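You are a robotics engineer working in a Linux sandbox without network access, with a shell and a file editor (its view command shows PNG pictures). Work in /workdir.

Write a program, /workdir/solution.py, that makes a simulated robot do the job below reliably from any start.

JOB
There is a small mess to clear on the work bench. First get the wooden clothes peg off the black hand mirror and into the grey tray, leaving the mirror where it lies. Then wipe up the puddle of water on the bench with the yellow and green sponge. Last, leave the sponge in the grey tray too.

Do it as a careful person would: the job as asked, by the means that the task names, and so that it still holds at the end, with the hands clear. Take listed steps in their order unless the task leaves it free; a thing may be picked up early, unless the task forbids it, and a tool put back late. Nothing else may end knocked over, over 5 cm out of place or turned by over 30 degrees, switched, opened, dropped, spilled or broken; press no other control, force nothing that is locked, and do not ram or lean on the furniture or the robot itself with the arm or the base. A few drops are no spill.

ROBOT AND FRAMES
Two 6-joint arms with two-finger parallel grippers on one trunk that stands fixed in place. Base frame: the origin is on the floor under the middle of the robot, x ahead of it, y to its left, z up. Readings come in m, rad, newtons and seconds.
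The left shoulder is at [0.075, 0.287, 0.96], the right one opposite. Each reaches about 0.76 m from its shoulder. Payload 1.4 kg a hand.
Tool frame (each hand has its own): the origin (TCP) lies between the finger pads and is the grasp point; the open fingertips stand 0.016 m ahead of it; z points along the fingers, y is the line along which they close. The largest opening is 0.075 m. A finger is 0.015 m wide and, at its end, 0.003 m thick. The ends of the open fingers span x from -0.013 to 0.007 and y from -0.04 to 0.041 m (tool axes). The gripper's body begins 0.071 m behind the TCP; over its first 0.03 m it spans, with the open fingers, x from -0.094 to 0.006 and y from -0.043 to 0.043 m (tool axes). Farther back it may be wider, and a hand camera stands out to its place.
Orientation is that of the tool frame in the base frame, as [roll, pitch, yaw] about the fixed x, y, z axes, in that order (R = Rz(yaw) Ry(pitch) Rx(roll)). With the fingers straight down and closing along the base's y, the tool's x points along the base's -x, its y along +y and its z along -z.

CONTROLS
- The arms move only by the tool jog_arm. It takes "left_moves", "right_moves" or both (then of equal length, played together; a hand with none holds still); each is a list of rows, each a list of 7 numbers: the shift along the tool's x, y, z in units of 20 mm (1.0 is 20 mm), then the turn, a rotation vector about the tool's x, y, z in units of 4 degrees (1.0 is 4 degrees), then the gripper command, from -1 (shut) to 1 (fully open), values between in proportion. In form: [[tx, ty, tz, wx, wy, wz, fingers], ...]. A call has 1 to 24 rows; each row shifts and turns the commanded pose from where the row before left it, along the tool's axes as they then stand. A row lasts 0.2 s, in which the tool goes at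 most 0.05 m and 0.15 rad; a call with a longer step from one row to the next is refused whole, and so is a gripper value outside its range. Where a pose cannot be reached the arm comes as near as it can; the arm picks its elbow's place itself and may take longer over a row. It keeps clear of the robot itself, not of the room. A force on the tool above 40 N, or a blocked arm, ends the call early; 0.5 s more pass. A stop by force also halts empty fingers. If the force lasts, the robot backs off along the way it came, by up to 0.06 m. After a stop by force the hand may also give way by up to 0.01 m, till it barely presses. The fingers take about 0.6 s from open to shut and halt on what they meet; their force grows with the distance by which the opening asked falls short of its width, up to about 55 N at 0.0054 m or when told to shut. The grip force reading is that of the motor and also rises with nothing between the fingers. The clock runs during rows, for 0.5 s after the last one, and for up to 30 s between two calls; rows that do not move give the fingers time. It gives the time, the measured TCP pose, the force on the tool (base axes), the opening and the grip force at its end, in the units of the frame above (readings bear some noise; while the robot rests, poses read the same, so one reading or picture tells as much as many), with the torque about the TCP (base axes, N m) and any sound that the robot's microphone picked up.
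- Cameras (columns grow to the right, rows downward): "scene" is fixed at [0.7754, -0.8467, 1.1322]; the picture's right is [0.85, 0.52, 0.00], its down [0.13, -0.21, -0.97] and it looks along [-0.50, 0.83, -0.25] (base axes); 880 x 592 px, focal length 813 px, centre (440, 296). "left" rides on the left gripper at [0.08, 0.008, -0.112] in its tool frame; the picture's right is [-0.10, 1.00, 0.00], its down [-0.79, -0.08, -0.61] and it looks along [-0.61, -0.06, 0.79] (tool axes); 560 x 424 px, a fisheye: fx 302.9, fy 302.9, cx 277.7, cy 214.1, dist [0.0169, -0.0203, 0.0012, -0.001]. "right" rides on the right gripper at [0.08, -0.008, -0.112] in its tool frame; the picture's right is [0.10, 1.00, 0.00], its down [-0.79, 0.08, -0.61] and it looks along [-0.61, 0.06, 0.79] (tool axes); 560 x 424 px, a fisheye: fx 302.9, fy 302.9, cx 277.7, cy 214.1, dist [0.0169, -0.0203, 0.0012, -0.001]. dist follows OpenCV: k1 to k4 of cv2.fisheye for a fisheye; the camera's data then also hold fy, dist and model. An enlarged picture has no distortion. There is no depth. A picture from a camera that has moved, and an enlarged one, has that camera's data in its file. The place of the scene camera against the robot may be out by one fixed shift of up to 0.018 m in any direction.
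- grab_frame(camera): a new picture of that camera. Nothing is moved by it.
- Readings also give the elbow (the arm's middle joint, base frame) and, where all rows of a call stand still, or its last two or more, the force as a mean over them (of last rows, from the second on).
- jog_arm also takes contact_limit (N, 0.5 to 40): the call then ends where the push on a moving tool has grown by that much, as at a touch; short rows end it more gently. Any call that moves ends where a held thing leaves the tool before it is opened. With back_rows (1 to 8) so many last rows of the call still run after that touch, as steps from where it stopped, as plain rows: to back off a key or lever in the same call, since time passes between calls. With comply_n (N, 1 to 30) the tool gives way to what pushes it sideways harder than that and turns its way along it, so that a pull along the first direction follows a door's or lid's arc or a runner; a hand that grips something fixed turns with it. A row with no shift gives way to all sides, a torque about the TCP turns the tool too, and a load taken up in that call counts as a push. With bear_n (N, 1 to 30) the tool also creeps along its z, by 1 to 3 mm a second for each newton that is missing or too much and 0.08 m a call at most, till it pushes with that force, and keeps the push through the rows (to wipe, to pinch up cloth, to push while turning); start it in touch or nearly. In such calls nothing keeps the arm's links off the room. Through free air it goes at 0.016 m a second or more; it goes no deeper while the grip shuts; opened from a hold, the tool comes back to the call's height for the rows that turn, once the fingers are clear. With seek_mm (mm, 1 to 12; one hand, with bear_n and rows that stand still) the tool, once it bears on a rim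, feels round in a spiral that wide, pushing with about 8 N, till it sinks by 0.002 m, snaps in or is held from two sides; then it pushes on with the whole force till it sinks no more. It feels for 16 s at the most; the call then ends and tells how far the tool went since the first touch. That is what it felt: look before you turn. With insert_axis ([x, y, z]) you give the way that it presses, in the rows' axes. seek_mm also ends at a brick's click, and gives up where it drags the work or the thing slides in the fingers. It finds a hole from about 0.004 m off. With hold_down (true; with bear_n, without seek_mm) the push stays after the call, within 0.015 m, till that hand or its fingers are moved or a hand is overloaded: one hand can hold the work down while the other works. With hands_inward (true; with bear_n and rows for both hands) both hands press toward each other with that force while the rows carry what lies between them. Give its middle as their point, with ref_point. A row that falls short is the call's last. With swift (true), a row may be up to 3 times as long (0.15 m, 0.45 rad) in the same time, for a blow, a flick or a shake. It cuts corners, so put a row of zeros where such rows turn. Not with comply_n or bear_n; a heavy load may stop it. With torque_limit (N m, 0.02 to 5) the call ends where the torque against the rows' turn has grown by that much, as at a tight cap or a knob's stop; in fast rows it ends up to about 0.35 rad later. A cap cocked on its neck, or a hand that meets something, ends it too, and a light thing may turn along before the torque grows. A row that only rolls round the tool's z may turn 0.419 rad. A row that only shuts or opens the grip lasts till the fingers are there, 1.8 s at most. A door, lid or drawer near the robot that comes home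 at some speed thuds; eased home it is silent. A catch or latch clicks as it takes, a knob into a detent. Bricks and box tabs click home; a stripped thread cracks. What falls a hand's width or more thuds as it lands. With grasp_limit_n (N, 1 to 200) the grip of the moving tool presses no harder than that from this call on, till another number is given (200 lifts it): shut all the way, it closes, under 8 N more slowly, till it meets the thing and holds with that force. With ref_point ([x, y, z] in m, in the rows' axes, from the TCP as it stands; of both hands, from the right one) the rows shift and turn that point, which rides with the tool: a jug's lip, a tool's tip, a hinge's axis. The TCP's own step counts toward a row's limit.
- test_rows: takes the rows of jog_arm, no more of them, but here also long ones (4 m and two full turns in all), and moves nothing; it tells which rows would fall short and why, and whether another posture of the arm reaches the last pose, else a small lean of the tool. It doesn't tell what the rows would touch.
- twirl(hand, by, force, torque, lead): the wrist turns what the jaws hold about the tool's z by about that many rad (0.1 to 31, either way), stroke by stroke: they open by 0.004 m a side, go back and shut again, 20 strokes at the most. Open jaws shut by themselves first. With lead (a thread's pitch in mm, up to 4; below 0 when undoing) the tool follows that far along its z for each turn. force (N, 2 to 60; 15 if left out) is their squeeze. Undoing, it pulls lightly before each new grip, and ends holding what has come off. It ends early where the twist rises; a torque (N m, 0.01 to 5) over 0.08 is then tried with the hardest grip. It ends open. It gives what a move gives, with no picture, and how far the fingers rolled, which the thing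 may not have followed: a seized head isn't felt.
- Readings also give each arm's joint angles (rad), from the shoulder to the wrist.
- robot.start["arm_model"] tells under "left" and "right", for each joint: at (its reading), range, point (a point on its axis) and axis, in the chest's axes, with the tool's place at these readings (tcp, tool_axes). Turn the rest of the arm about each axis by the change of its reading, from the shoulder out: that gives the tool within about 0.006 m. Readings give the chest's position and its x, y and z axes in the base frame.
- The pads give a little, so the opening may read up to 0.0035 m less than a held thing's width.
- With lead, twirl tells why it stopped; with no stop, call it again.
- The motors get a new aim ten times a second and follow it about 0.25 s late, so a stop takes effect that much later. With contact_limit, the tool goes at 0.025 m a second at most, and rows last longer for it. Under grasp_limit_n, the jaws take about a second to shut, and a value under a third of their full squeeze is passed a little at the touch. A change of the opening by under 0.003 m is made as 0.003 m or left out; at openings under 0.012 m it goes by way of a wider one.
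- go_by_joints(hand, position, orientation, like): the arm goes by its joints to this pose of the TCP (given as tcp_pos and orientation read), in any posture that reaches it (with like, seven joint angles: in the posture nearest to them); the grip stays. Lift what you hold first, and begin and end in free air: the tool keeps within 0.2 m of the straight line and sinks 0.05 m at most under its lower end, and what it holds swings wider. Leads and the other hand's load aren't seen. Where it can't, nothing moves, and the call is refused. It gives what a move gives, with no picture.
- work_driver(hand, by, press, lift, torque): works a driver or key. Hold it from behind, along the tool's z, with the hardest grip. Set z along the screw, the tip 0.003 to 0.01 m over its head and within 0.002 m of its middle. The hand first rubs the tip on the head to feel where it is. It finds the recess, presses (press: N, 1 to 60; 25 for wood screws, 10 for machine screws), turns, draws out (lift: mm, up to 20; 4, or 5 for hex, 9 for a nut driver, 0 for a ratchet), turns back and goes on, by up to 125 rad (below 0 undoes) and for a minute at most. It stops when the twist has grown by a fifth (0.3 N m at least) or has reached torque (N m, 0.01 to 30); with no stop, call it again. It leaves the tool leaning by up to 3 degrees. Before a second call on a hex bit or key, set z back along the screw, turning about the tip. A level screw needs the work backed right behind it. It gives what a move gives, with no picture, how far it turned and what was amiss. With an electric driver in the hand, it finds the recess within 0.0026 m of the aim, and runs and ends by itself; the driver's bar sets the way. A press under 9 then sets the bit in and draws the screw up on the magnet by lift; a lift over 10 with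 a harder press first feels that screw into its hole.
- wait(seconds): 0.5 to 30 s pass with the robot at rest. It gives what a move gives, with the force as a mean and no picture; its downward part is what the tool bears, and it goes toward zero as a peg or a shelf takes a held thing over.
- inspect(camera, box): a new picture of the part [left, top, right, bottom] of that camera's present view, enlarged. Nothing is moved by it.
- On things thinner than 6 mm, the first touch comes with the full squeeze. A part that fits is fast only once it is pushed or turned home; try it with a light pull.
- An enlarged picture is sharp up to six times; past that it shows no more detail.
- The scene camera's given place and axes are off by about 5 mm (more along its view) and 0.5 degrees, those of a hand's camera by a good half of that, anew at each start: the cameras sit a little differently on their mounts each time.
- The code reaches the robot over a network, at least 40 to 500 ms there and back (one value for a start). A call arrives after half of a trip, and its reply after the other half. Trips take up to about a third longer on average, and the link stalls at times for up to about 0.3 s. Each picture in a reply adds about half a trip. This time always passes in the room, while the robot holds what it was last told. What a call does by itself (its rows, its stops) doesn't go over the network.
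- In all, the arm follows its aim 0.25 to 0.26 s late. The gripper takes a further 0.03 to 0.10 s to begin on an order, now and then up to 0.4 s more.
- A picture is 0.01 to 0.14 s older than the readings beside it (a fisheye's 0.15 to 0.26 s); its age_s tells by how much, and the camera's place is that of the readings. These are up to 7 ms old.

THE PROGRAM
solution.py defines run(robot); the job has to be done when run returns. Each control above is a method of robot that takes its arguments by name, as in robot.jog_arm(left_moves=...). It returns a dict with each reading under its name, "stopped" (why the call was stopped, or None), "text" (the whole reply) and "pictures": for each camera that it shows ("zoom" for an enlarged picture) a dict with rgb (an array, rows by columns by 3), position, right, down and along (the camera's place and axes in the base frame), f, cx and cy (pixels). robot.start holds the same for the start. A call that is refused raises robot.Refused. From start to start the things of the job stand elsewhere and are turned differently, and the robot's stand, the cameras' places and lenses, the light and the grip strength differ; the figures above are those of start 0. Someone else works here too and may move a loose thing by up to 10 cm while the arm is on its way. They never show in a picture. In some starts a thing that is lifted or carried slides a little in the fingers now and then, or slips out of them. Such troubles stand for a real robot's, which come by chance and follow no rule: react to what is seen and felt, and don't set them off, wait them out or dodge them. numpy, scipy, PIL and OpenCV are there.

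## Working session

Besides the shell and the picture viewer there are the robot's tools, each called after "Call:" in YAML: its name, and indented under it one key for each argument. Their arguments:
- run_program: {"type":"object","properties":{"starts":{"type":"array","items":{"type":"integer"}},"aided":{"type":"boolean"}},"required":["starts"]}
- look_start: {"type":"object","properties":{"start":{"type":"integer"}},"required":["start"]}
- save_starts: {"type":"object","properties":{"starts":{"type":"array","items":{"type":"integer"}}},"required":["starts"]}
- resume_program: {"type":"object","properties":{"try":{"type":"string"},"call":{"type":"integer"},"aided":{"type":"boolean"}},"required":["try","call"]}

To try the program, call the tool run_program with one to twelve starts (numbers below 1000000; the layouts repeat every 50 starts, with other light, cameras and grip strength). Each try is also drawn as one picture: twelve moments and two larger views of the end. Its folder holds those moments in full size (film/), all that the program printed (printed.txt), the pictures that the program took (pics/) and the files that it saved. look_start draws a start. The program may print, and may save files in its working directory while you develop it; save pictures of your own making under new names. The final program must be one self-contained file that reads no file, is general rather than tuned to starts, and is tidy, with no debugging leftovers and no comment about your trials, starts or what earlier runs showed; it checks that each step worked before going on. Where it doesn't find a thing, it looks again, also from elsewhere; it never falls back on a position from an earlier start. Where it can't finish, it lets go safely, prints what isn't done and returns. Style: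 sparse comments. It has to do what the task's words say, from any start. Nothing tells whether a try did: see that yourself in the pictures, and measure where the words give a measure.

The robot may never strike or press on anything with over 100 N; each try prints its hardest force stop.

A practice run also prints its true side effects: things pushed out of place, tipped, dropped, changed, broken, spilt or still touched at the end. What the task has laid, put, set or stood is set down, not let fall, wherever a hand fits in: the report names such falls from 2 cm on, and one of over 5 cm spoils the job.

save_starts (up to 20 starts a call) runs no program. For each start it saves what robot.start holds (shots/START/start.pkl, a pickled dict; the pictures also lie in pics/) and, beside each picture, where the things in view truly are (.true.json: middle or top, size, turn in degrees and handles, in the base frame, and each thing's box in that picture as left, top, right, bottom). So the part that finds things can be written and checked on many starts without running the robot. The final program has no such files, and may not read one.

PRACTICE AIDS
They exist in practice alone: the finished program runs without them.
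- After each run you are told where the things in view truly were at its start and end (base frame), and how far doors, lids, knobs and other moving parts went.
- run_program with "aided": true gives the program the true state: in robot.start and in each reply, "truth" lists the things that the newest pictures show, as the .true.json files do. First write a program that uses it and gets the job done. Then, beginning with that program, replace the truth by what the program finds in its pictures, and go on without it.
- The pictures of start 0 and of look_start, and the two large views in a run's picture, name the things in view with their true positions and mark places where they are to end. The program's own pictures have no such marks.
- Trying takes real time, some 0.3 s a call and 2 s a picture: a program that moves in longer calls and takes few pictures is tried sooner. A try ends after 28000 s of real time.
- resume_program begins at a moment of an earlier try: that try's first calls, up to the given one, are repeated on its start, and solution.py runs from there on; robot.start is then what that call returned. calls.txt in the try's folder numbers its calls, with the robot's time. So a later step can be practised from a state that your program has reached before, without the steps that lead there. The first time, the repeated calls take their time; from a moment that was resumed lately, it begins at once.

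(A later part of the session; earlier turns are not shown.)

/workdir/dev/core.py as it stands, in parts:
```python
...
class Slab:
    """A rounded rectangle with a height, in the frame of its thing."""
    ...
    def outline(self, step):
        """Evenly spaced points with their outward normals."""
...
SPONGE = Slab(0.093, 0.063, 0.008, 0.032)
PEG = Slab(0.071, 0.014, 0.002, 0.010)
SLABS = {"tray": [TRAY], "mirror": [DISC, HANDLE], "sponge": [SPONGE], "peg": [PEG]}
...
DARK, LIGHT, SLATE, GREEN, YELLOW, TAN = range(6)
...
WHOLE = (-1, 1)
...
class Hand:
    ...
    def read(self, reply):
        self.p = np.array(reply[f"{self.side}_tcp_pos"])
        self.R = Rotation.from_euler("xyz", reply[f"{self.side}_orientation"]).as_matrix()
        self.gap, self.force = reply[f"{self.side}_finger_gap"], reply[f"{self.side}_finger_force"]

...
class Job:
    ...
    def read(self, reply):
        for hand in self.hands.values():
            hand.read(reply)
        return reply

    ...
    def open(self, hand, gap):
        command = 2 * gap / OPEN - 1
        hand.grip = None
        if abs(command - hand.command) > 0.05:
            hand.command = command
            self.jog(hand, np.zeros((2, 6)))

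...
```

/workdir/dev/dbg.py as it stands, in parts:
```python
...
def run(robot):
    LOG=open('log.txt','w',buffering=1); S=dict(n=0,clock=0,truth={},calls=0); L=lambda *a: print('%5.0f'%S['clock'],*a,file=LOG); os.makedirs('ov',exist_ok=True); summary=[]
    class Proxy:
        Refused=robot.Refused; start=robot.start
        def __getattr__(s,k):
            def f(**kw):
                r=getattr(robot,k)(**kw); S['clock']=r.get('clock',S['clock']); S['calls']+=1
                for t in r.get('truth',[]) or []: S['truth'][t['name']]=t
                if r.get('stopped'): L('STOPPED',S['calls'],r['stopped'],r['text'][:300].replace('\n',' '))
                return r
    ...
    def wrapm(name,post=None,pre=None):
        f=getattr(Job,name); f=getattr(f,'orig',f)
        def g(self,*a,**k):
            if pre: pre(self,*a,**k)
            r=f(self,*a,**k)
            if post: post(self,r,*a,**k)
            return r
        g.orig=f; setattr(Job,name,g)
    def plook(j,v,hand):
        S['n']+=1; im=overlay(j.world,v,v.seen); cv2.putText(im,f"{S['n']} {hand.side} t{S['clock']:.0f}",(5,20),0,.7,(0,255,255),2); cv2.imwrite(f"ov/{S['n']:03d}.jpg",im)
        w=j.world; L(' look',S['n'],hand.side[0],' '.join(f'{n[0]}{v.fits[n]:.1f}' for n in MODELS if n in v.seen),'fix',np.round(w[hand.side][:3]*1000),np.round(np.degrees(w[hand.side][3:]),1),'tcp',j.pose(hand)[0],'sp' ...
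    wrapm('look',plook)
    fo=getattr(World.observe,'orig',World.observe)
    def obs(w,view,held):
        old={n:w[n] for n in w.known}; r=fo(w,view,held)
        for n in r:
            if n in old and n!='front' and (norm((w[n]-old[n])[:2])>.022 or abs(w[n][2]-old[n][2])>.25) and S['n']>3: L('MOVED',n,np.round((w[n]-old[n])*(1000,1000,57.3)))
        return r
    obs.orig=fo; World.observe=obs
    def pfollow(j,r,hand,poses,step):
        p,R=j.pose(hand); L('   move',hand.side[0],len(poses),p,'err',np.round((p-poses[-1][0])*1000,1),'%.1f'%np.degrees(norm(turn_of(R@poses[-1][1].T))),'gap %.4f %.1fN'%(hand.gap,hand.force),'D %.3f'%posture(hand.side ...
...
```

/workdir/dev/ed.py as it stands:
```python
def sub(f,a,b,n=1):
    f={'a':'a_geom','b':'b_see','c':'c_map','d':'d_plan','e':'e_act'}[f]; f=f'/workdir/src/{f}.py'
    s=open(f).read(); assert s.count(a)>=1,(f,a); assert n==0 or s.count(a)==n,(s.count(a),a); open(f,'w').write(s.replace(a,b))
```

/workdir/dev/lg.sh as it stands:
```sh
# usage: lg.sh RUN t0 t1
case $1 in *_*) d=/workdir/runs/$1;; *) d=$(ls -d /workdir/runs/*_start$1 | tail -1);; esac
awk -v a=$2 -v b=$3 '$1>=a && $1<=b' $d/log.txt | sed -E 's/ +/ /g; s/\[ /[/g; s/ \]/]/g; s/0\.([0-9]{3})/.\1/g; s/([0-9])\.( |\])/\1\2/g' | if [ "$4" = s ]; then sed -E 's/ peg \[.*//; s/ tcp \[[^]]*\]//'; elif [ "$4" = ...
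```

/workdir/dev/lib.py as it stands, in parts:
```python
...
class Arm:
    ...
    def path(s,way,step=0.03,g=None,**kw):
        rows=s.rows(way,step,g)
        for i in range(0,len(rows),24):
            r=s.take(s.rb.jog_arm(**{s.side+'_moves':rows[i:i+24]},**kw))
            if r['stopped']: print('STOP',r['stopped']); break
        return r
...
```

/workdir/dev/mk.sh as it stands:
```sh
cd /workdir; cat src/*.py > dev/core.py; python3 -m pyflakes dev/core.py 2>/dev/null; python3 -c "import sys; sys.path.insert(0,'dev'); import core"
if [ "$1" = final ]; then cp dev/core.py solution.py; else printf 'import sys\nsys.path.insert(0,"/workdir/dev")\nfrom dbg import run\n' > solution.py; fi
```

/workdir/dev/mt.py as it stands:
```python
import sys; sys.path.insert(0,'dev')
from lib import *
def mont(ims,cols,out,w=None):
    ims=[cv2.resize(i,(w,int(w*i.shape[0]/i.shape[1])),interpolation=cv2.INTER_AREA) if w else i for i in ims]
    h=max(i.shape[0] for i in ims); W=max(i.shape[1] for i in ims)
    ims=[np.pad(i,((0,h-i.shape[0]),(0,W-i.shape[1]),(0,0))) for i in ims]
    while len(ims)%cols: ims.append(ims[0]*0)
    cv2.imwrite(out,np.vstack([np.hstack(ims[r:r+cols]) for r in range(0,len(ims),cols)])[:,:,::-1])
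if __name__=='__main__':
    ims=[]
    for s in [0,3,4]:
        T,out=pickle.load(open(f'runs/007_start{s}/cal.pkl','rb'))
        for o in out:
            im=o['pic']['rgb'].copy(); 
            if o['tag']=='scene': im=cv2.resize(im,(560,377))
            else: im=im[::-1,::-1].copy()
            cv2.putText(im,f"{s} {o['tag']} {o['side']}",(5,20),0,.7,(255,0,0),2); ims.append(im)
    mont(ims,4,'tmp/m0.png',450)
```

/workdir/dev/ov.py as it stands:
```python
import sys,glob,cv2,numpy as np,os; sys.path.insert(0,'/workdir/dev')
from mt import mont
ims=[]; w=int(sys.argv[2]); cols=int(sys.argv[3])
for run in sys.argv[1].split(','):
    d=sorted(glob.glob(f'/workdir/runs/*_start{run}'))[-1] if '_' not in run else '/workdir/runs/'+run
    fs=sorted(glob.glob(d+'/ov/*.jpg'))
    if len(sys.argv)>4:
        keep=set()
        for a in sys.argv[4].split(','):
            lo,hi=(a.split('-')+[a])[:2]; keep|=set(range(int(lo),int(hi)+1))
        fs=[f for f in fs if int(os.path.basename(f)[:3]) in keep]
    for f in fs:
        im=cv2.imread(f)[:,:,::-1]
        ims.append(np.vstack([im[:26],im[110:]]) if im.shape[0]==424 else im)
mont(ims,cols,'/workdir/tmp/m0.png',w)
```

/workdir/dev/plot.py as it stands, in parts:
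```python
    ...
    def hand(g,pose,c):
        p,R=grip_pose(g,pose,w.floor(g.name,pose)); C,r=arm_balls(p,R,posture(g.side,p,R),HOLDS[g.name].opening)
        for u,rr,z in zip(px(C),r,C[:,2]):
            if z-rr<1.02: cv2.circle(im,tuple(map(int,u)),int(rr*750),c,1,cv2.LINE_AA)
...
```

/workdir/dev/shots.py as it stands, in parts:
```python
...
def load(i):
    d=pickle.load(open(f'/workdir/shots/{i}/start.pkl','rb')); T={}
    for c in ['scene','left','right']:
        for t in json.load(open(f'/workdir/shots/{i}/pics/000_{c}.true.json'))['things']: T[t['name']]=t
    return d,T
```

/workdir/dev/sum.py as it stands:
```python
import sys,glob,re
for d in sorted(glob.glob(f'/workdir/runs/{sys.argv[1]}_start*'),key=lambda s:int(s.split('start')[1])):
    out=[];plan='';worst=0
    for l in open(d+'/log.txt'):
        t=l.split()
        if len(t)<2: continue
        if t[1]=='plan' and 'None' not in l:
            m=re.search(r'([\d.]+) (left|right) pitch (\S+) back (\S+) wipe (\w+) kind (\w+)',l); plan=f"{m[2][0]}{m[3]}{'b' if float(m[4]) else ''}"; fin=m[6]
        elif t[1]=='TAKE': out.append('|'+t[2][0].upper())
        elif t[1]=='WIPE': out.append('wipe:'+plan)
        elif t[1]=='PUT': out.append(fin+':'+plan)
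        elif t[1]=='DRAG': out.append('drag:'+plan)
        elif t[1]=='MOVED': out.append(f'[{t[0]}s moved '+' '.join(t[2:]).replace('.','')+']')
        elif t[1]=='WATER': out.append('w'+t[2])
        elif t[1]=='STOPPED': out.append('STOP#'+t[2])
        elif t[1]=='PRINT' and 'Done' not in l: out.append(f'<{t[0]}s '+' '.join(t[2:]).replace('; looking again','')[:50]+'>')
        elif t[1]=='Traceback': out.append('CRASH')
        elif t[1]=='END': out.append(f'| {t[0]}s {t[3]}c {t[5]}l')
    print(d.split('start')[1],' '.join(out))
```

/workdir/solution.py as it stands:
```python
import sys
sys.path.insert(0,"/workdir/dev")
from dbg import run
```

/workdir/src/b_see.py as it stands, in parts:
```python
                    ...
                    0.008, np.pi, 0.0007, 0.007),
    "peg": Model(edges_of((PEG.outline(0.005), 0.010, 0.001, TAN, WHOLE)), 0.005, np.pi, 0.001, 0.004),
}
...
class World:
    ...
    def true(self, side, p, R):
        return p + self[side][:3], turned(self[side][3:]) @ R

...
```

View /workdir/tmp/m0.png

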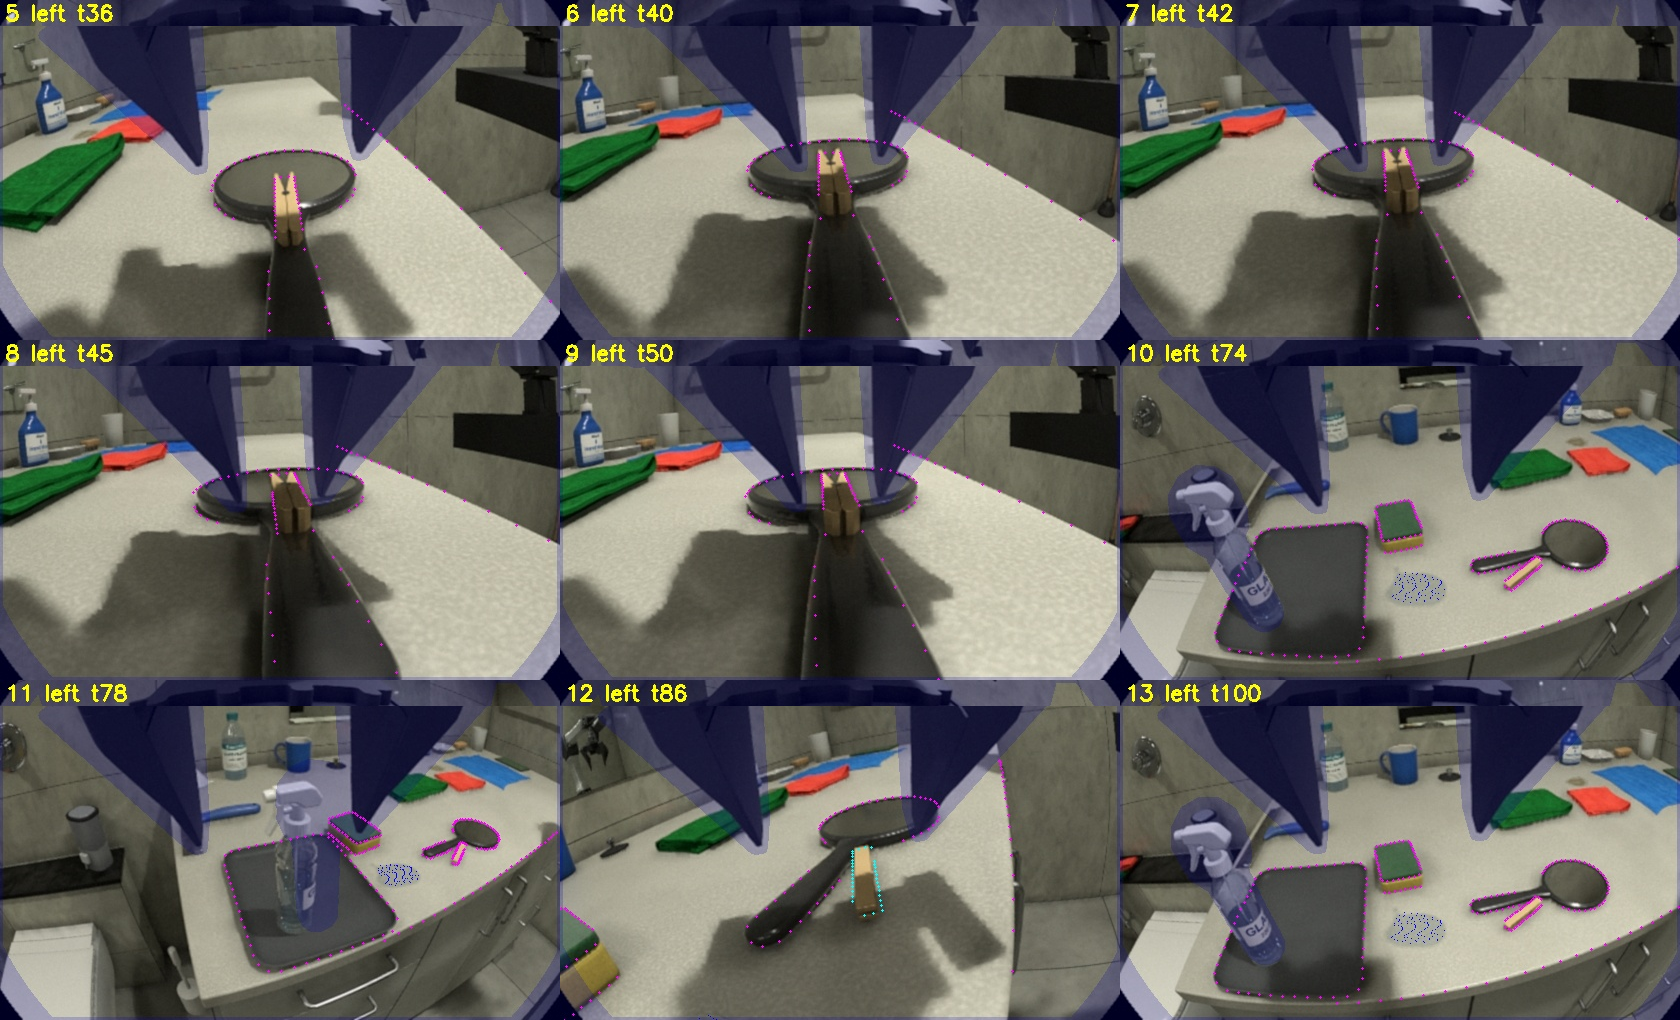

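```bash
cd /workdir; ls runs/014_start22 shots/22 | head -30; grep -h "survey" runs/01[34]_start*/log.txt | head -2; python3 - <<'E'
import glob,json,re,numpy as np
def truth(s):
    out={}
    for f in glob.glob(f'shots/{s%50}/pics/*.true.json'):
        d=json.load(open(f)); d=d if isinstance(d,list) else d.get('things',d)
        for t in d: out[t['name']]=t
    return out
T=truth(22); print({k:v for k,v in T['labelled spray bottle'].items()})
for d in sorted(glob.glob('runs/01[34]_start*')):
    s=int(d.split('start')[1]); l=[x for x in open(d+'/log.txt') if 'survey' in x][0]
    b=np.array(re.search(r'bottle \[(.*?)\]',l)[1].split(),float); T=truth(s)
    lk=[x for x in open(d+'/log.txt') if ' look 4 ' in x][0]; pg=np.array(re.search(r'peg \[(.*?)\]',lk)[1].split(),float)
    print(s,'bottle err',np.round((b-T['labelled spray bottle']['middle'][:2])*1000),'peg err',np.round((pg[:2]-T['clothes peg']['middle'][:2])*1000))
E
```

```text
runs/014_start22:
calls.txt
film
film.png
log.txt
ov
pics
printed.txt
solution.py

shots/22:
pics
start.pkl
   29 survey water 974 [0.434 0.049] [0.06  0.082] bottle [0.517 0.262] mount [array([ 2.823, -0.23 , -0.537]), array([ 2.341, -0.706,  0.696])]
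   25 survey water 989 [0.438 0.057] [0.06  0.084] bottle [0.436 0.211] mount [array([-2.244, -1.488, -1.623]), array([ 1.98 , -2.182, -1.388])]
{'name': 'labelled spray bottle', 'centre': [0.454, 0.303, 0.886], 'size': [0.048, 0.047, 0.164], 'yaw': -85.0, 'tilt': 0, 'foot_top_z': [0.804, 0.968]}Traceback (most recent call last):
  File "<stdin>", line 13, in <module>
KeyError: 'middle'
```

```bash
cd /workdir; bash dev/lg.sh 20 0 135 p | grep -v "move \|PARK" | cut -c1-200; python3 dev/ov.py 20 480 4 1-4,8-11,13-16
```

```text
 9 look 1 l f0.9 t0.9 m0.9 s0.9 p0.9 fix [1 -1 -7] [0.6 0.7 0.7] peg [.523 -.145 1.661]
 18 look 2 l f0.9 t0.8 m0.9 s0.9 p0.9 fix [-4 -6 2] [-0.7 -0.4 -0.7] peg [.518 -0.15 1.621]
 24 look 3 r f0.9 t0.9 m0.9 s0.9 p0.9 fix [6 -6 -6] [-1.9 2.9 -1] peg [.511 -.146 1.616]
 28 look 4 r f0.9 t0.8 m0.9 s0.9 p0.9 fix [7 5 -4] [1.8 3.6 -0.6] peg [.511 -.147 1.619]
 28 plan sponge 19.8 right pitch 42 back .014 wipe False kind bench [.547 .143 .524]
 28 plan sponge 7.5 left pitch 20 back .000 wipe True kind tray [.558 .271 .241]
 28 survey water 1037 [.493 .052] [.062 .084] bottle [.431 .326] mount [array([.721, .417, -.994]), array([-2.199, -1.597, 1.466])]
 28 TAKE peg # 16
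 28 plan peg 14.6 right pitch 42 back .000 wipe False kind tray [.436 .242 1.288]
 38 look 5 r f0.9 t0.9 m0.8 s0.9 p0.9 fix [10 -4 -4] [-1.5 4.8 -0.1] peg [.511 -.146 1.595]
 43 look 6 r f0.8 t0.8 m0.9 s0.9 p0.9 fix [10 -4 -6] [-1.3 4.8 -0.1] peg [.511 -.147 1.59]
 47 look 7 r f0.8 t0.8 m0.8 s0.7 p0.9 fix [10 -4 -6] [-1.2 4.6 -0.2] peg [.511 -.147 1.587]
 54 plan peg held 5.2 right pitch 42 back .000 wipe False kind tray [.446 .214 1.327]
 54 PUT right [.446 .214 1.327] # 30
 62 look 8 r t0.8 fix [12 -29 -18] [-3.5 3.4 -0.5] peg [.435 .193 1.328]
 79 MOVED peg [2 25 -2]
 79 look 9 r t0.8 p0.7 fix [11 -30 -18] [-3.9 3.7 -0.4] peg [.449 .232 1.283]
 79 TAKE sponge # 46
 79 plan sponge 21.0 right pitch 45 back .000 wipe False kind drag [.587 .046 .258]
 79 DRAG right # 46
 86 look 10 r t0.8 s0.9 fix [10 -19 -18] [-1.6 4.4 -0.6] peg [.447 .239 1.281]
 90 look 11 r t0.6 s1.0 fix [10 -19 -18] [-1.4 4.8 -0.5] peg [.447 .239 1.282]
 100 look 12 r s0.9 fix [9 -19 -16] [-1.2 3.8 -0.5] peg [.447 .239 1.282]
 100 TAKE sponge # 56
 100 plan sponge 12.7 left pitch 45 back .000 wipe False kind drag [.583 .121 0.24]
 100 DRAG left # 56
 117 look 13 l m0.9 s1.0 fix [7 6 -6] [1.6 1.1 -1.3] peg [.447 0.24 1.282]
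 122 look 14 l m0.9 s1.0 fix [6 7 -6] [1.8 1.5 -1.3] peg [.447 0.24 1.282]
 131 MOVED tray [2 25 0]
 131 look 15 l t0.6 m0.9 s0.9 fix [8 -1 -5] [1.5 1.2 -2.4] peg [.445 .249 1.271]
 131 TAKE sponge # 70
 131 plan sponge 8.2 left pitch 28 back .000 wipe True kind tray [.578 .267 .288]
```

View /workdir/tmp/m0.png

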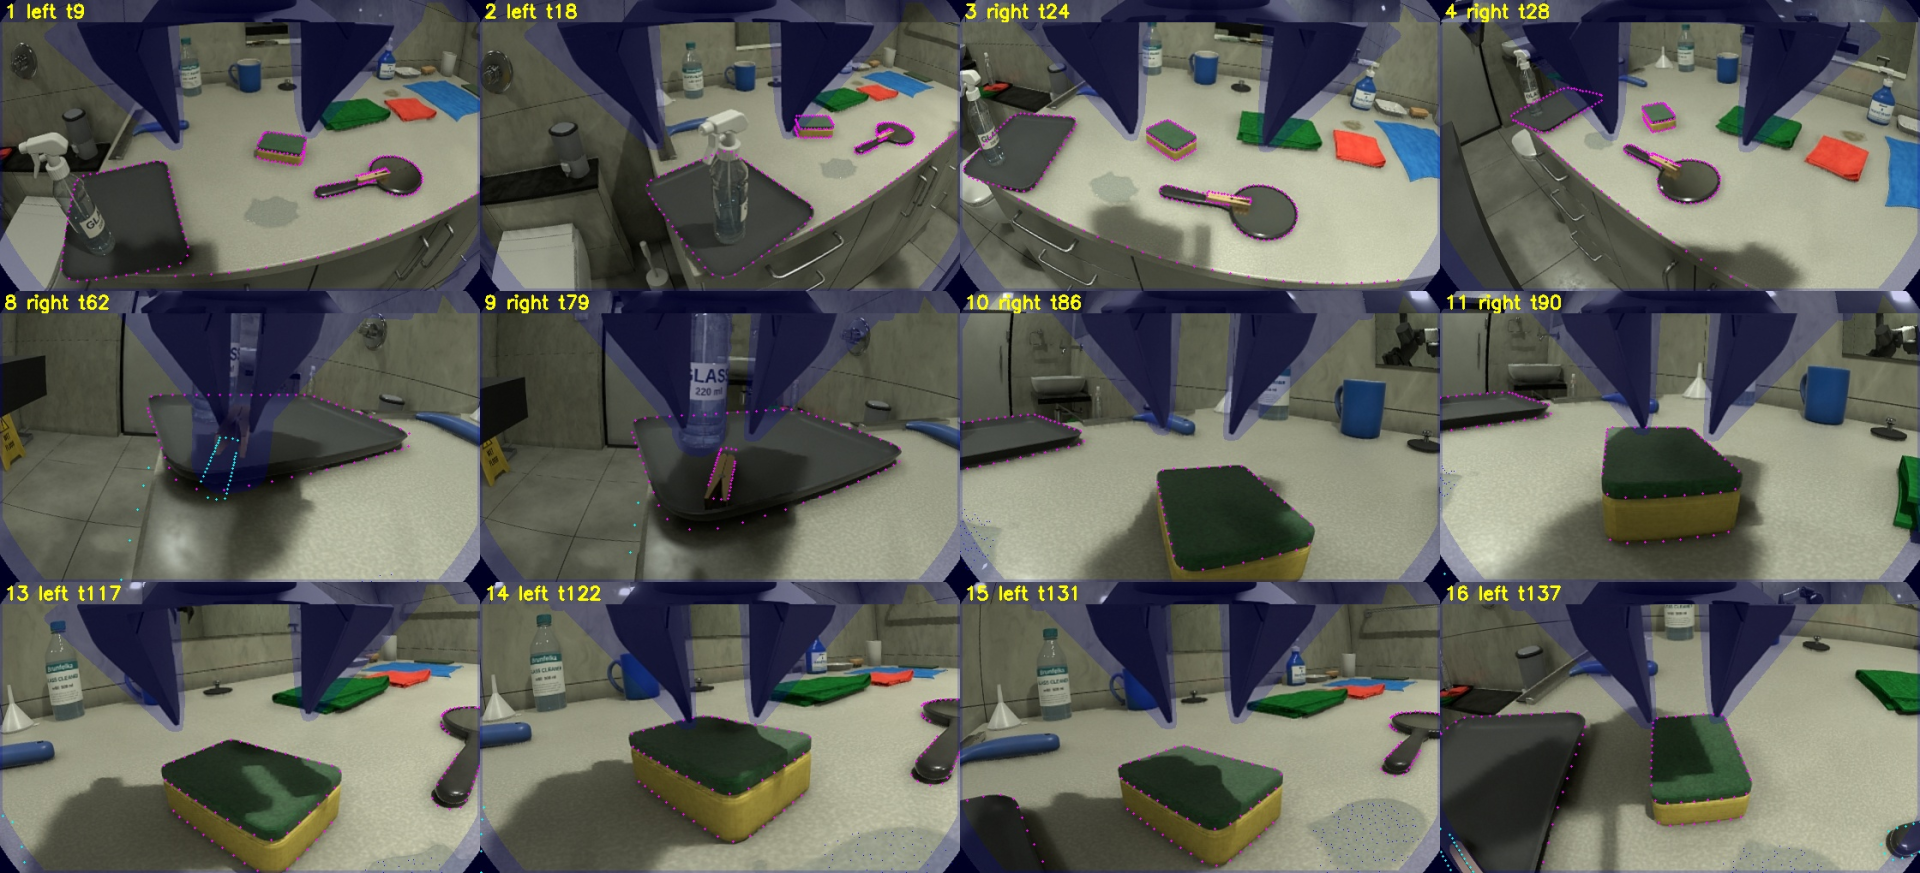

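```bash
cd /workdir; df -h . | tail -1; nproc; python3 - <<'E'
s=open('dev/dbg.py').read()
s=s.replace("""                for t in r.get('truth',[])""","""                if k in('grab_frame','inspect'): S['pics'].append(r['pictures'])
                S['reply']={a:b for a,b in r.items() if a not in('pictures','text')}
                for t in r.get('truth',[])""")
s=s.replace("truth={},calls=0)","truth={},calls=0,pics=[])")
s=s.replace("    wrapm('look',plook)\n","""    def snap(j):
        hands={}
        for sd,h in j.hands.items(): hands[sd]={k:deepcopy(v) for k,v in vars(h).items() if k!='open_views'}
        return dict(world=deepcopy(vars(j.world)),hands=hands,spill=j.spill,clock=S['clock'])
    def prelook(j,hand): S['before']=snap(j)
    def postlook(j,v,hand):
        plook(j,v,hand); pic=dict(S['pics'][-1][hand.side]); S['pics'].clear(); pic['rgb']=cv2.imencode('.png',np.asarray(pic['rgb'],np.uint8))[1]
        os.makedirs('looks',exist_ok=True); pickle.dump(dict(side=hand.side,pic=pic,before=S['before'],after=snap(j),fits=v.fits,reply=S['reply']),open(f"looks/{S['n']:03d}.pkl",'wb'))
    wrapm('look',postlook,prelook)
""")
open('dev/dbg.py','w').write(s)
import sys; sys.path.insert(0,'dev')
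from ed import sub
sub('a','PEG = Slab(0.071, 0.014, 0.002, 0.010)','PEG = Slab(0.071, 0.012, 0.002, 0.012)  # 10 by 14 mm across, and it may lie either way')
sub('b','''(PEG.outline(0.005), 0.010, 0.001, TAN, WHOLE)), 0.005, np.pi, 0.001, 0.004)''','''(PEG.outline(0.005), 0.011, 0.001, TAN, WHOLE)), 0.005, np.pi, 0.002, 0.004)''')
E
bash dev/mk.sh
```

```text
/dev/vda        252G  2.6G   79G   4% /
2
```

Call:
run_program:
  starts: [22,24,26,27,28,70,75,64]

```text
start 22: the program ran to its end; ended at 162 s after 113 calls; force stops 0; side effects: none; picture: runs/015_start22/film.png
truly, at the start (base frame, m): clothes peg middle [0.496, -0.1, 0.817], turned -90.0 degrees; tray middle [0.511, 0.268, 0.808], turned -2.0 degrees; sponge middle [0.61, 0.111, 0.816]; hand mirror middle [0.5, -0.1, 0.806], turned -90.0 degrees; labelled spray head middle [0.454, 0.309, 0.91], turned -85.0 degrees; labelled spray trigger middle [0.452, 0.328, 0.978], turned to -0.0 degrees (shut 0.0, open 22.0); labelled spray bottle middle [0.454, 0.303, 0.886], turned -85.0 degrees; beige jaw middle [0.504, -0.096, 0.817], turned to -0.0 degrees (shut 0.0, open 16.0)
truly, at the end (base frame, m): clothes peg middle [0.444, 0.22, 0.809], turned 58.0 degrees; tray middle [0.511, 0.268, 0.808], turned -2.0 degrees; sponge middle [0.573, 0.215, 0.82]; hand mirror middle [0.5, -0.1, 0.806], turned -90.0 degrees; labelled spray trigger middle [0.452, 0.328, 0.978], turned to -0.0 degrees (shut 0.0, open 22.0); labelled spray head middle [0.454, 0.309, 0.91], turned -85.0 degrees; labelled spray bottle middle [0.454, 0.303, 0.886], turned -85.0 degrees; beige jaw middle [0.436, 0.22, 0.809], turned to -0.0 degrees (shut 0.0, open 16.0)
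truly, parts that move: labelled spray trigger turns from 0 (shut) to 22 (open) degrees: -0 at the start, -0 to -0 on the way, -0 at the end; beige jaw turns from 0 (shut) to 16 (open) degrees: -0 at the start, -0 to -0 on the way, -0 at the end; top left drawer slides from 0 (shut) to 400 (open) mm: 0 at the start, 0 to 0 on the way, 0 at the end; left cupboard door turns from 0 (shut) to 95 (open) degrees: 0 at the start, 0 to 0 on the way, 0 at the end; middle left drawer slides from 0 (shut) to 400 (open) mm: 0 at the start, 0 to 0 on the way, 0 at the end
Done: peg and sponge are in the tray, and the bench is dry.

start 24: the program ran to its end; ended at 306 s after 191 calls; force stops 0; side effects: none; picture: runs/015_start24/film.png
truly, at the start (base frame, m): clothes peg middle [0.496, -0.1, 0.817], turned -90.0 degrees; tray middle [0.487, 0.286, 0.808], turned 169.0 degrees; sponge middle [0.628, 0.016, 0.816]; hand mirror middle [0.5, -0.1, 0.806], turned -90.0 degrees; labelled spray trigger middle [0.536, 0.217, 0.978], turned to -0.0 degrees (shut 0.0, open 22.0); labelled spray head middle [0.537, 0.236, 0.91], turned 86.0 degrees; labelled spray bottle middle [0.538, 0.242, 0.886], turned 86.0 degrees; beige jaw middle [0.504, -0.096, 0.817], turned to -0.0 degrees (shut 0.0, open 16.0)
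truly, at the end (base frame, m): clothes peg middle [0.459, 0.326, 0.809], turned -41.0 degrees; tray middle [0.487, 0.286, 0.808], turned 169.0 degrees; sponge middle [0.431, 0.246, 0.82]; hand mirror middle [0.503, -0.101, 0.806], turned -92.0 degrees; labelled spray head middle [0.537, 0.236, 0.91], turned 86.0 degrees; labelled spray trigger middle [0.536, 0.217, 0.978], turned to -0.0 degrees (shut 0.0, open 22.0); beige jaw middle [0.461, 0.334, 0.809], turned to -0.0 degrees (shut 0.0, open 16.0); labelled spray bottle middle [0.538, 0.242, 0.886], turned 86.0 degrees
truly, parts that move: labelled spray trigger turns from 0 (shut) to 22 (open) degrees: -0 at the start, -0 to -0 on the way, -0 at the end; beige jaw turns from 0 (shut) to 16 (open) degrees: -0 at the start, -0 to -0 on the way, -0 at the end; top left drawer slides from 0 (shut) to 400 (open) mm: 0 at the start, 0 to 0 on the way, 0 at the end; left cupboard door turns from 0 (shut) to 95 (open) degrees: 0 at the start, 0 to 0 on the way, 0 at the end; middle left drawer slides from 0 (shut) to 400 (open) mm: 0 at the start, 0 to 0 on the way, 0 at the end
the fingers didn't close on the peg; looking again
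Done: peg and sponge are in the tray, and the bench is dry.

start 26: the program ran to its end; ended at 302 s after 190 calls; force stops 0; side effects: none; picture: runs/015_start26/film.png
truly, at the start (base frame, m): clothes peg middle [0.446, -0.2, 0.817], turned -90.0 degrees; tray middle [0.47, 0.223, 0.808], turned 92.0 degrees; sponge middle [0.579, -0.111, 0.816]; hand mirror middle [0.45, -0.2, 0.806], turned -90.0 degrees; labelled spray trigger middle [0.415, 0.159, 0.978], turned to -0.0 degrees (shut 0.0, open 22.0); labelled spray head middle [0.433, 0.162, 0.91], turned 9.0 degrees; labelled spray bottle middle [0.439, 0.163, 0.886], turned 9.0 degrees; beige jaw middle [0.454, -0.196, 0.817], turned to -0.0 degrees (shut 0.0, open 16.0); top left drawer middle [0.54, 0.135, 0.667], slid to 0.0 (shut 0.0, open 0.4)
truly, at the end (base frame, m): clothes peg middle [0.515, 0.29, 0.809], turned -102.0 degrees; tray middle [0.47, 0.223, 0.808], turned 92.0 degrees; sponge middle [0.441, 0.27, 0.82]; hand mirror middle [0.45, -0.2, 0.806], turned -90.0 degrees; labelled spray trigger middle [0.415, 0.159, 0.978], turned to -0.0 degrees (shut 0.0, open 22.0); labelled spray head middle [0.433, 0.162, 0.91], turned 9.0 degrees; labelled spray bottle middle [0.439, 0.163, 0.886], turned 9.0 degrees; beige jaw middle [0.523, 0.292, 0.809], turned to -0.0 degrees (shut 0.0, open 16.0)
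truly, parts that move: labelled spray trigger turns from 0 (shut) to 22 (open) degrees: -0 at the start, -0 to -0 on the way, -0 at the end; beige jaw turns from 0 (shut) to 16 (open) degrees: -0 at the start, -0 to -0 on the way, -0 at the end; top left drawer slides from 0 (shut) to 400 (open) mm: 0 at the start, 0 to 0 on the way, 0 at the end; left cupboard door turns from 0 (shut) to 95 (open) degrees: 0 at the start, 0 to 0 on the way, 0 at the end; middle left drawer slides from 0 (shut) to 400 (open) mm: 0 at the start, 0 to 0 on the way, 0 at the end
Done: peg and sponge are in the tray, and the bench is dry.

start 27: the program ran to its end; ended at 206 s after 137 calls; force stops 0; side effects: none; picture: runs/015_start27/film.png
truly, at the start (base frame, m): clothes peg middle [0.496, -0.15, 0.817], turned -90.0 degrees; tray middle [0.501, 0.255, 0.808], turned -5.0 degrees; sponge middle [0.608, 0.048, 0.816]; hand mirror middle [0.5, -0.15, 0.806], turned -90.0 degrees; labelled spray head middle [0.445, 0.299, 0.91], turned -88.0 degrees; labelled spray trigger middle [0.444, 0.318, 0.978], turned to -0.0 degrees (shut 0.0, open 22.0); labelled spray bottle middle [0.445, 0.293, 0.886], turned -88.0 degrees; beige jaw middle [0.504, -0.146, 0.817], turned to -0.0 degrees (shut 0.0, open 16.0); top left drawer middle [0.59, 0.185, 0.667], slid to 0.0 (shut 0.0, open 0.4)
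truly, at the end (base frame, m): clothes peg middle [0.42, 0.212, 0.809], turned -124.0 degrees; tray middle [0.501, 0.255, 0.808], turned -5.0 degrees; sponge middle [0.56, 0.201, 0.82]; hand mirror middle [0.499, -0.15, 0.806], turned -90.0 degrees; labelled spray trigger middle [0.445, 0.318, 0.978], turned to -0.0 degrees (shut 0.0, open 22.0); labelled spray head middle [0.445, 0.299, 0.91], turned -88.0 degrees; labelled spray bottle middle [0.446, 0.293, 0.886], turned -88.0 degrees; beige jaw middle [0.428, 0.211, 0.809], turned to -0.0 degrees (shut 0.0, open 16.0)
truly, parts that move: labelled spray trigger turns from 0 (shut) to 22 (open) degrees: -0 at the start, -0 to -0 on the way, -0 at the end; beige jaw turns from 0 (shut) to 16 (open) degrees: -0 at the start, -0 to -0 on the way, -0 at the end; top left drawer slides from 0 (shut) to 400 (open) mm: 0 at the start, 0 to 0 on the way, 0 at the end; left cupboard door turns from 0 (shut) to 95 (open) degrees: 0 at the start, 0 to 0 on the way, 0 at the end; middle left drawer slides from 0 (shut) to 400 (open) mm: 0 at the start, 0 to 0 on the way, 0 at the end
Done: peg and sponge are in the tray, and the bench is dry.

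start 28: the program ran to its end; ended at 190 s after 130 calls; force stops 0; side effects: none; picture: runs/015_start28/film.png
truly, at the start (base frame, m): clothes peg middle [0.446, -0.1, 0.817], turned -90.0 degrees; tray middle [0.444, 0.308, 0.808], turned 19.0 degrees; sponge middle [0.583, 0.066, 0.816]; hand mirror middle [0.45, -0.1, 0.806], turned -90.0 degrees; labelled spray head middle [0.375, 0.325, 0.91], turned -64.0 degrees; labelled spray trigger middle [0.367, 0.342, 0.978], turned to -0.0 degrees (shut 0.0, open 22.0); labelled spray bottle middle [0.378, 0.32, 0.886], turned -64.0 degrees; beige jaw middle [0.454, -0.096, 0.817], turned to -0.0 degrees (shut 0.0, open 16.0); top left drawer middle [0.54, 0.235, 0.667], slid to 0.0 (shut 0.0, open 0.4); cleaning cloth middle [0.689, -0.396, 0.806], its own corners [[0.636, -0.325, 0.802], [0.632, -0.335, 0.802], [0.632, -0.333, 0.806], [0.641, -0.326, 0.807]], 27% lying open
truly, at the end (base frame, m): clothes peg middle [0.389, 0.24, 0.809], turned -102.0 degrees; tray middle [0.444, 0.308, 0.808], turned 19.0 degrees; sponge middle [0.503, 0.277, 0.82]; hand mirror middle [0.45, -0.1, 0.806], turned -90.0 degrees; labelled spray trigger middle [0.367, 0.342, 0.978], turned to -0.0 degrees (shut 0.0, open 22.0); labelled spray head middle [0.376, 0.325, 0.91], turned -64.0 degrees; labelled spray bottle middle [0.378, 0.32, 0.886], turned -64.0 degrees; beige jaw middle [0.397, 0.242, 0.809], turned to -0.0 degrees (shut 0.0, open 16.0)
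truly, parts that move: labelled spray trigger turns from 0 (shut) to 22 (open) degrees: -0 at the start, -0 to -0 on the way, -0 at the end; beige jaw turns from 0 (shut) to 16 (open) degrees: -0 at the start, -0 to -0 on the way, -0 at the end; top left drawer slides from 0 (shut) to 400 (open) mm: 0 at the start, 0 to 0 on the way, 0 at the end; left cupboard door turns from 0 (shut) to 95 (open) degrees: 0 at the start, 0 to 0 on the way, 0 at the end; middle left drawer slides from 0 (shut) to 400 (open) mm: 0 at the start, 0 to 0 on the way, 0 at the end
Done: peg and sponge are in the tray, and the bench is dry.

start 70: the program ran to its end; ended at 237 s after 168 calls; force stops 0; side effects: none; picture: runs/015_start70/film.png
truly, at the start (base frame, m): clothes peg middle [0.496, -0.15, 0.817], turned -90.0 degrees; tray middle [0.494, 0.306, 0.808], turned 14.0 degrees; sponge middle [0.635, -0.007, 0.816]; hand mirror middle [0.5, -0.15, 0.806], turned -90.0 degrees; labelled spray head middle [0.427, 0.329, 0.91], turned -69.0 degrees; labelled spray trigger middle [0.42, 0.347, 0.978], turned to -0.0 degrees (shut 0.0, open 22.0); labelled spray bottle middle [0.429, 0.324, 0.886], turned -69.0 degrees; beige jaw middle [0.504, -0.146, 0.817], turned to -0.0 degrees (shut 0.0, open 16.0); top left drawer middle [0.59, 0.185, 0.667], slid to 0.0 (shut 0.0, open 0.4)
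truly, at the end (base frame, m): clothes peg middle [0.435, 0.234, 0.809], turned -106.0 degrees; tray middle [0.494, 0.306, 0.808], turned 14.0 degrees; sponge middle [0.553, 0.271, 0.82]; hand mirror middle [0.499, -0.15, 0.806], turned -90.0 degrees; labelled spray trigger middle [0.42, 0.347, 0.978], turned to -0.0 degrees (shut 0.0, open 22.0); labelled spray head middle [0.427, 0.329, 0.91], turned -69.0 degrees; labelled spray bottle middle [0.429, 0.324, 0.886], turned -69.0 degrees; beige jaw middle [0.443, 0.235, 0.809], turned to -0.0 degrees (shut 0.0, open 16.0)
truly, parts that move: labelled spray trigger turns from 0 (shut) to 22 (open) degrees: -0 at the start, -0 to -0 on the way, -0 at the end; beige jaw turns from 0 (shut) to 16 (open) degrees: -0 at the start, -0 to -0 on the way, -0 at the end; top left drawer slides from 0 (shut) to 400 (open) mm: 0 at the start, 0 to 0 on the way, 0 at the end; left cupboard door turns from 0 (shut) to 95 (open) degrees: 0 at the start, 0 to 0 on the way, 0 at the end; middle left drawer slides from 0 (shut) to 400 (open) mm: 0 at the start, 0 to 0 on the way, 0 at the end
Done: peg and sponge are in the tray, and the bench is dry.

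start 75: the program ran to its end; ended at 275 s after 178 calls; force stops 0; side effects: none; picture: runs/015_start75/film.png
truly, at the start (base frame, m): clothes peg middle [0.496, -0.25, 0.817], turned -90.0 degrees; tray middle [0.489, 0.19, 0.808], turned 14.0 degrees; sponge middle [0.613, -0.144, 0.816]; hand mirror middle [0.5, -0.25, 0.806], turned -90.0 degrees; labelled spray head middle [0.422, 0.213, 0.91], turned -69.0 degrees; labelled spray bottle middle [0.424, 0.208, 0.886], turned -69.0 degrees; beige jaw middle [0.504, -0.246, 0.817], turned to -0.0 degrees (shut 0.0, open 16.0)
truly, at the end (base frame, m): clothes peg middle [0.427, 0.116, 0.809], turned -104.0 degrees; tray middle [0.489, 0.19, 0.808], turned 14.0 degrees; sponge middle [0.563, 0.156, 0.82]; hand mirror middle [0.5, -0.25, 0.806], turned -90.0 degrees; labelled spray trigger middle [0.415, 0.231, 0.978], turned to -0.0 degrees (shut 0.0, open 22.0); labelled spray head middle [0.422, 0.213, 0.91], turned -69.0 degrees; labelled spray bottle middle [0.424, 0.208, 0.886], turned -69.0 degrees; beige jaw middle [0.435, 0.117, 0.809], turned to -0.0 degrees (shut 0.0, open 16.0)
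truly, parts that move: beige jaw turns from 0 (shut) to 16 (open) degrees: -0 at the start, -0 to -0 on the way, -0 at the end; labelled spray trigger turns from 0 (shut) to 22 (open) degrees: -0 at the start, -0 to -0 on the way, -0 at the end; top left drawer slides from 0 (shut) to 400 (open) mm: 0 at the start, 0 to 0 on the way, 0 at the end; left cupboard door turns from 0 (shut) to 95 (open) degrees: 0 at the start, 0 to 0 on the way, 0 at the end; middle left drawer slides from 0 (shut) to 400 (open) mm: 0 at the start, 0 to 0 on the way, 0 at the end
Done: peg and sponge are in the tray, and the bench is dry.

start 64: the program ran to its end; ended at 303 s after 201 calls; force stops 0; side effects: none; picture: runs/015_start64/film.png
truly, at the start (base frame, m): clothes peg middle [0.496, -0.15, 0.817], turned -90.0 degrees; tray middle [0.485, 0.279, 0.808], turned 116.0 degrees; sponge middle [0.625, -0.05, 0.816]; hand mirror middle [0.5, -0.15, 0.806], turned -90.0 degrees; labelled spray trigger middle [0.46, 0.198, 0.978], turned to -0.0 degrees (shut 0.0, open 22.0); labelled spray head middle [0.476, 0.209, 0.91], turned 33.0 degrees; labelled spray bottle middle [0.481, 0.212, 0.886], turned 33.0 degrees; beige jaw middle [0.504, -0.146, 0.817], turned to -0.0 degrees (shut 0.0, open 16.0)
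truly, at the end (base frame, m): clothes peg middle [0.408, 0.327, 0.809], turned 71.0 degrees; tray middle [0.483, 0.28, 0.808], turned 117.0 degrees; sponge middle [0.491, 0.332, 0.82]; hand mirror middle [0.499, -0.15, 0.806], turned -90.0 degrees; labelled spray trigger middle [0.459, 0.199, 0.978], turned to -0.0 degrees (shut 0.0, open 22.0); labelled spray head middle [0.475, 0.21, 0.91], turned 34.0 degrees; beige jaw middle [0.4, 0.326, 0.809], turned to -0.0 degrees (shut 0.0, open 16.0); labelled spray bottle middle [0.48, 0.213, 0.886], turned 34.0 degrees
truly, parts that move: labelled spray trigger turns from 0 (shut) to 22 (open) degrees: -0 at the start, -0 to -0 on the way, -0 at the end; beige jaw turns from 0 (shut) to 16 (open) degrees: -0 at the start, -0 to -0 on the way, -0 at the end; top left drawer slides from 0 (shut) to 400 (open) mm: 0 at the start, 0 to 0 on the way, 0 at the end; left cupboard door turns from 0 (shut) to 95 (open) degrees: 0 at the start, 0 to 0 on the way, 0 at the end; middle left drawer slides from 0 (shut) to 400 (open) mm: 0 at the start, 0 to 0 on the way, 0 at the end
Done: peg and sponge are in the tray, and the bench is dry.
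```

```bash
cd /workdir; python3 dev/sum.py 015
```

```text
22 |P tray:l42 |S wipe:l28 tray:l28 w0 w0 | 162s 113c 22l
24 |P <76s the fingers didn't close on the peg> |P tray:l34 |S drag:l45 |S wipe:l35b tray:l35b w15 wipe:l35b tray:l35b w0 w0 | 306s 191c 35l
26 |P bench:r10 |P tray:l26 |S wipe:r28 bench:r28 |S tray:l35b w0 w0 | 302s 190c 34l
27 |P tray:r42 [68s moved peg [18 25 -1]] |S drag:l45 |S wipe:l28 tray:l28 w0 w0 | 206s 137c 26l
28 |P tray:r42 [66s moved peg [ 5 25 -0]] |S drag:l45 |S wipe:l20 tray:l20 [159s moved mirror [ 1 -26 0]] w0 w0 | 190s 130c 25l
64 |P bench:r10 |P tray:l10 |S drag:r45 |S wipe:l35 tray:l35 [220s moved peg [ 17 -25 1]] [223s moved peg [-19 12 -2]] w0 w0 |S tray:l35 w0 w0 | 303s 201c 40l
70 |P tray:r42 |S drag:r45 |S wipe:r28 bench:r28 |S tray:l20 w0 w0 | 237s 168c 33l
75 |P tray:r42 |S drag:r33 |S wipe:r28 bench:r28 |S tray:l28 [243s moved peg [ -8 -30 -0]] w0 w0 | 275s 178c 35l
```

```bash
cd /workdir; bash dev/lg.sh 24 28 125 p | grep -v PARK | cut -c1-200; echo; bash dev/lg.sh 014_start24 28 62 p | grep -v PARK | cut -c1-130; python3 dev/ov.py 24 560 3 5-10
```

```text
 28 move r 10 [.311 -.369 1.068] err [1.1 0.5 -0.9] 0.3 gap .0751 0.0N D .397 # 15
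 28 look 4 r f0.9 t0.9 m0.9 s0.9 p0.9 fix [-2 -10 -1] [0.2 -0.4 0.4] peg [0.51 -.111 1.595]
 28 plan sponge 13.9 left pitch 45 back .000 wipe False kind drag [.611 .037 .123]
 28 plan sponge 11.3 left pitch 35 back .014 wipe True kind tray [.442 .238 -.197]
 28 survey water 950 [.494 .088] [.062 .076] bottle [.553 .232] mount [array([-3.189, .648, 3.087]), array([3.538, -1.802, 1.306])]
 28 TAKE peg # 16
 28 plan peg 15.1 left pitch 34 back .000 wipe False kind tray [.471 .321 5.562]
 38 move l 31 [.499 -.091 .876] err [0.1 -2.9 -2.9] 0.2 gap .0751 0.0N D .497 # 19
 38 look 5 l f0.8 m0.9 s0.8 p0.9 fix [14 6 -16] [4.4 2.4 -1.8] peg [.509 -0.11 1.554]
 43 move l 1 [0.51 -.093 .845] err [1.4 1.9 -3.3] 0.3 gap .0360 0.1N D .491 # 23
 43 look 6 l f0.8 m0.8 s0.8 p0.9 fix [14 5 -18] [4.9 2.3 -1.7] peg [.509 -0.11 1.547]
 46 move l 1 [.507 -.103 .834] err [-0.3 0 2.7] 0.2 gap .0360 0.1N D .489 # 26
 48 move l 1 [.508 -0.1 .827] err [0.3 2.5 -4.5] 0.6 gap .0360 0.1N D .489 # 28
 50 move l 1 [.507 -.104 0.83] err [-0.3 -0.8 -1.7] 0.2 gap .0360 0.1N D .488 # 30
 50 look 7 l f0.7 m0.7 s0.6 p0.9 fix [14 5 -19] [5.1 2.4 -1.7] peg [.509 -0.11 1.549]
 53 move l 1 [.508 -.102 0.83] err [-0.3 1.3 -2.2] 0.3 gap .0360 0.1N D .488 # 33
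 55 move l 1 [.509 -.107 .838] err [0.5 -3.6 5.9] 0.8 gap .0360 0.0N D .489 # 35
 58 move l 1 [.509 -.101 .829] err [1 1.6 -3.1] 0.3 gap .0360 0.1N D .487 # 37
 58 look 8 l f0.7 m0.7 s0.8 p0.9 fix [14 5 -18] [4.9 2.5 -1.5] peg [0.51 -.109 1.559]
 60 move l 1 [.507 -.103 .834] err [-2.1 -1 1.9] 0.4 gap .0360 0.1N D .488 # 40
 62 move l 1 [.509 -.101 .829] err [0.2 0.8 -3.1] 0.4 gap .0360 0.0N D .487 # 42
 65 move l 1 [.507 -.103 .833] err [-1.6 -1.1 1.6] 0.2 gap .0360 0.1N D .487 # 44
 65 look 9 l f0.8 m0.7 s0.8 p0.9 fix [14 5 -18] [5.1 2.5 -1.5] peg [.509 -0.11 1.561]
 73 move l 1 [.509 -0.1 .843] err [0.2 0.7 -4.9] 0.3 gap .0360 0.0N D .487 # 50
 76 move l 1 [.499 -.089 .877] err [1.2 1.4 -1.3] 0.2 gap .0360 0.1N D .484 # 52
 76 PRINT the fingers didn't close on the peg; looking again
 76 RECOVER # 52
 79 move l 1 [0.49 -0.08 .905] err [-0.1 1.4 -2] 0.6 gap .0360 0.1N D .483 # 54
 86 move l 29 [.323 .386 1.051] err [-1.9 1 -0.1] 0.5 gap .0360 0.0N D .390 # 56
 92 move l 12 [.342 .105 1.05] err [-2.2 -0.3 -1.4] 0.4 gap .0751 0.1N D .429 # 59
 92 look 10 l f0.8 t1.0 m0.9 s0.9 p0.9 fix [8 4 -10] [4.6 2.8 -1.6] peg [.511 -.109 1.612]
 97 move l 12 [.317 .382 1.059] err [-1.2 -2.1 -1] 0.7 gap .0751 0.0N D .391 # 62
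 97 look 11 l f0.7 t0.9 m0.9 fix [4 -14 -14] [-1.3 3 -1.6] peg [.511 -.109 1.612]
 97 TAKE peg # 63
 97 plan peg 14.8 left pitch 34 back .000 wipe False kind tray [.473 .322 5.559]
 106 move l 31 [.504 -.086 .877] err [2.8 0.1 -1.9] 0.4 gap .0751 0.1N D .497 # 65
 106 look 12 l f0.8 m0.9 s0.8 p0.9 fix [13 5 -18] [4.1 2.4 -1.9] peg [.511 -.109 1.581]
 113 move l 1 [.508 -.091 0.84] err [-1.2 2.1 -7.1] 1.0 gap .0374 0.1N D .489 # 69
 115 move l 1 [.511 -.093 .847] err [1.1 -0 0.5] 0.4 gap .0374 0.1N D .488 # 71
 115 look 13 l f0.8 m0.8 s0.8 p0.9 fix [13 4 -19] [4.7 2.3 -1.8] peg [0.51 -.109 1.579]
 118 move l 1 [.509 -.102 .831] err [-0.3 -0 1] 0.1 gap .0374 0.1N D .488 # 74
 118 look 14 l f0.8 m0.7 s0.8 p0.9 fix [14 4 -18] [4.9 2.4 -1.8] peg [0.51 -.109 1.576]
 125 move l 1 [.502 -.094 .865] err [2.1 0.3 9.1] 1.1 gap .0128 11.7N D .494 # 79

 30 move r 10 [0.31 -.368 1.067] err [0.6 0.7 -1.2] 0.4 gap .0751 0.0N D .396 # 15
 30 look 4 r f0.9 t0.9 m0.9 s0.9 p0.9 fix [-2 -10 -2] [0.2 -0.4 0.3] peg [.509 -0.11 1.578]
 30 plan sponge 14.0 left pitch 45 back .000 wipe False kind drag [.611 .037 .123]
 30 plan sponge 11.4 left pitch 35 back .014 wipe True kind tray [.443 .237 -.198]
 30 survey water 942 [.494 .087] [.064 .076] bottle [.554 .231] mount [array([-3.244, .952, 2.633]), array([3.595, -1.978, 1.218])
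 30 TAKE peg # 16
 30 plan peg 15.0 left pitch 34 back .000 wipe False kind tray [.472 .321 5.561]
 40 move l 31 [.502 -.091 .876] err [2.5 -3.1 -0.5] 0.4 gap .0751 0.0N D .499 # 19
 40 look 5 l f0.8 m0.9 s0.8 p0.8 fix [13 6 -16] [4.5 2.4 -1.9] peg [.509 -.107 1.544]
 46 move l 1 [0.51 -0.09 .844] err [1.5 2.5 -3.3] 0.6 gap .0360 0.0N D .489 # 24
 46 look 6 l f0.8 m0.7 s0.8 p0.8 fix [14 4 -17] [5 2.4 -1.9] peg [.508 -.106 1.547]
 49 move l 1 [.506 -.096 .826] err [-1.1 2.3 -5.4] 0.7 gap .0360 0.0N D .484 # 27
 52 move l 1 [.508 -.098 .832] err [0.4 0.7 0] 0.1 gap .0360 0.1N D .485 # 29
 52 look 7 l f0.7 m0.8 s0.7 p0.9 fix [14 4 -18] [5.2 2.4 -1.8] peg [.509 -.107 1.547]
 58 move l 1 [.499 -0.09 0.86] err [-1.1 1.2 -4.6] 0.6 gap .0128 15.7N D .496 # 34
 58 plan peg held 9.3 left pitch 34 back .000 wipe False kind tray [.473 .321 5.558]
 58 PUT left [.473 .321 5.558] # 34
 62 STOPPED 35 stopped in row 8 (left hand): the held thing left the tool; the commanded pose is now the measured one clock: 61.6 
 62 PRINT the peg slipped out of the fingers; looking again
 62 RECOVER # 35
```

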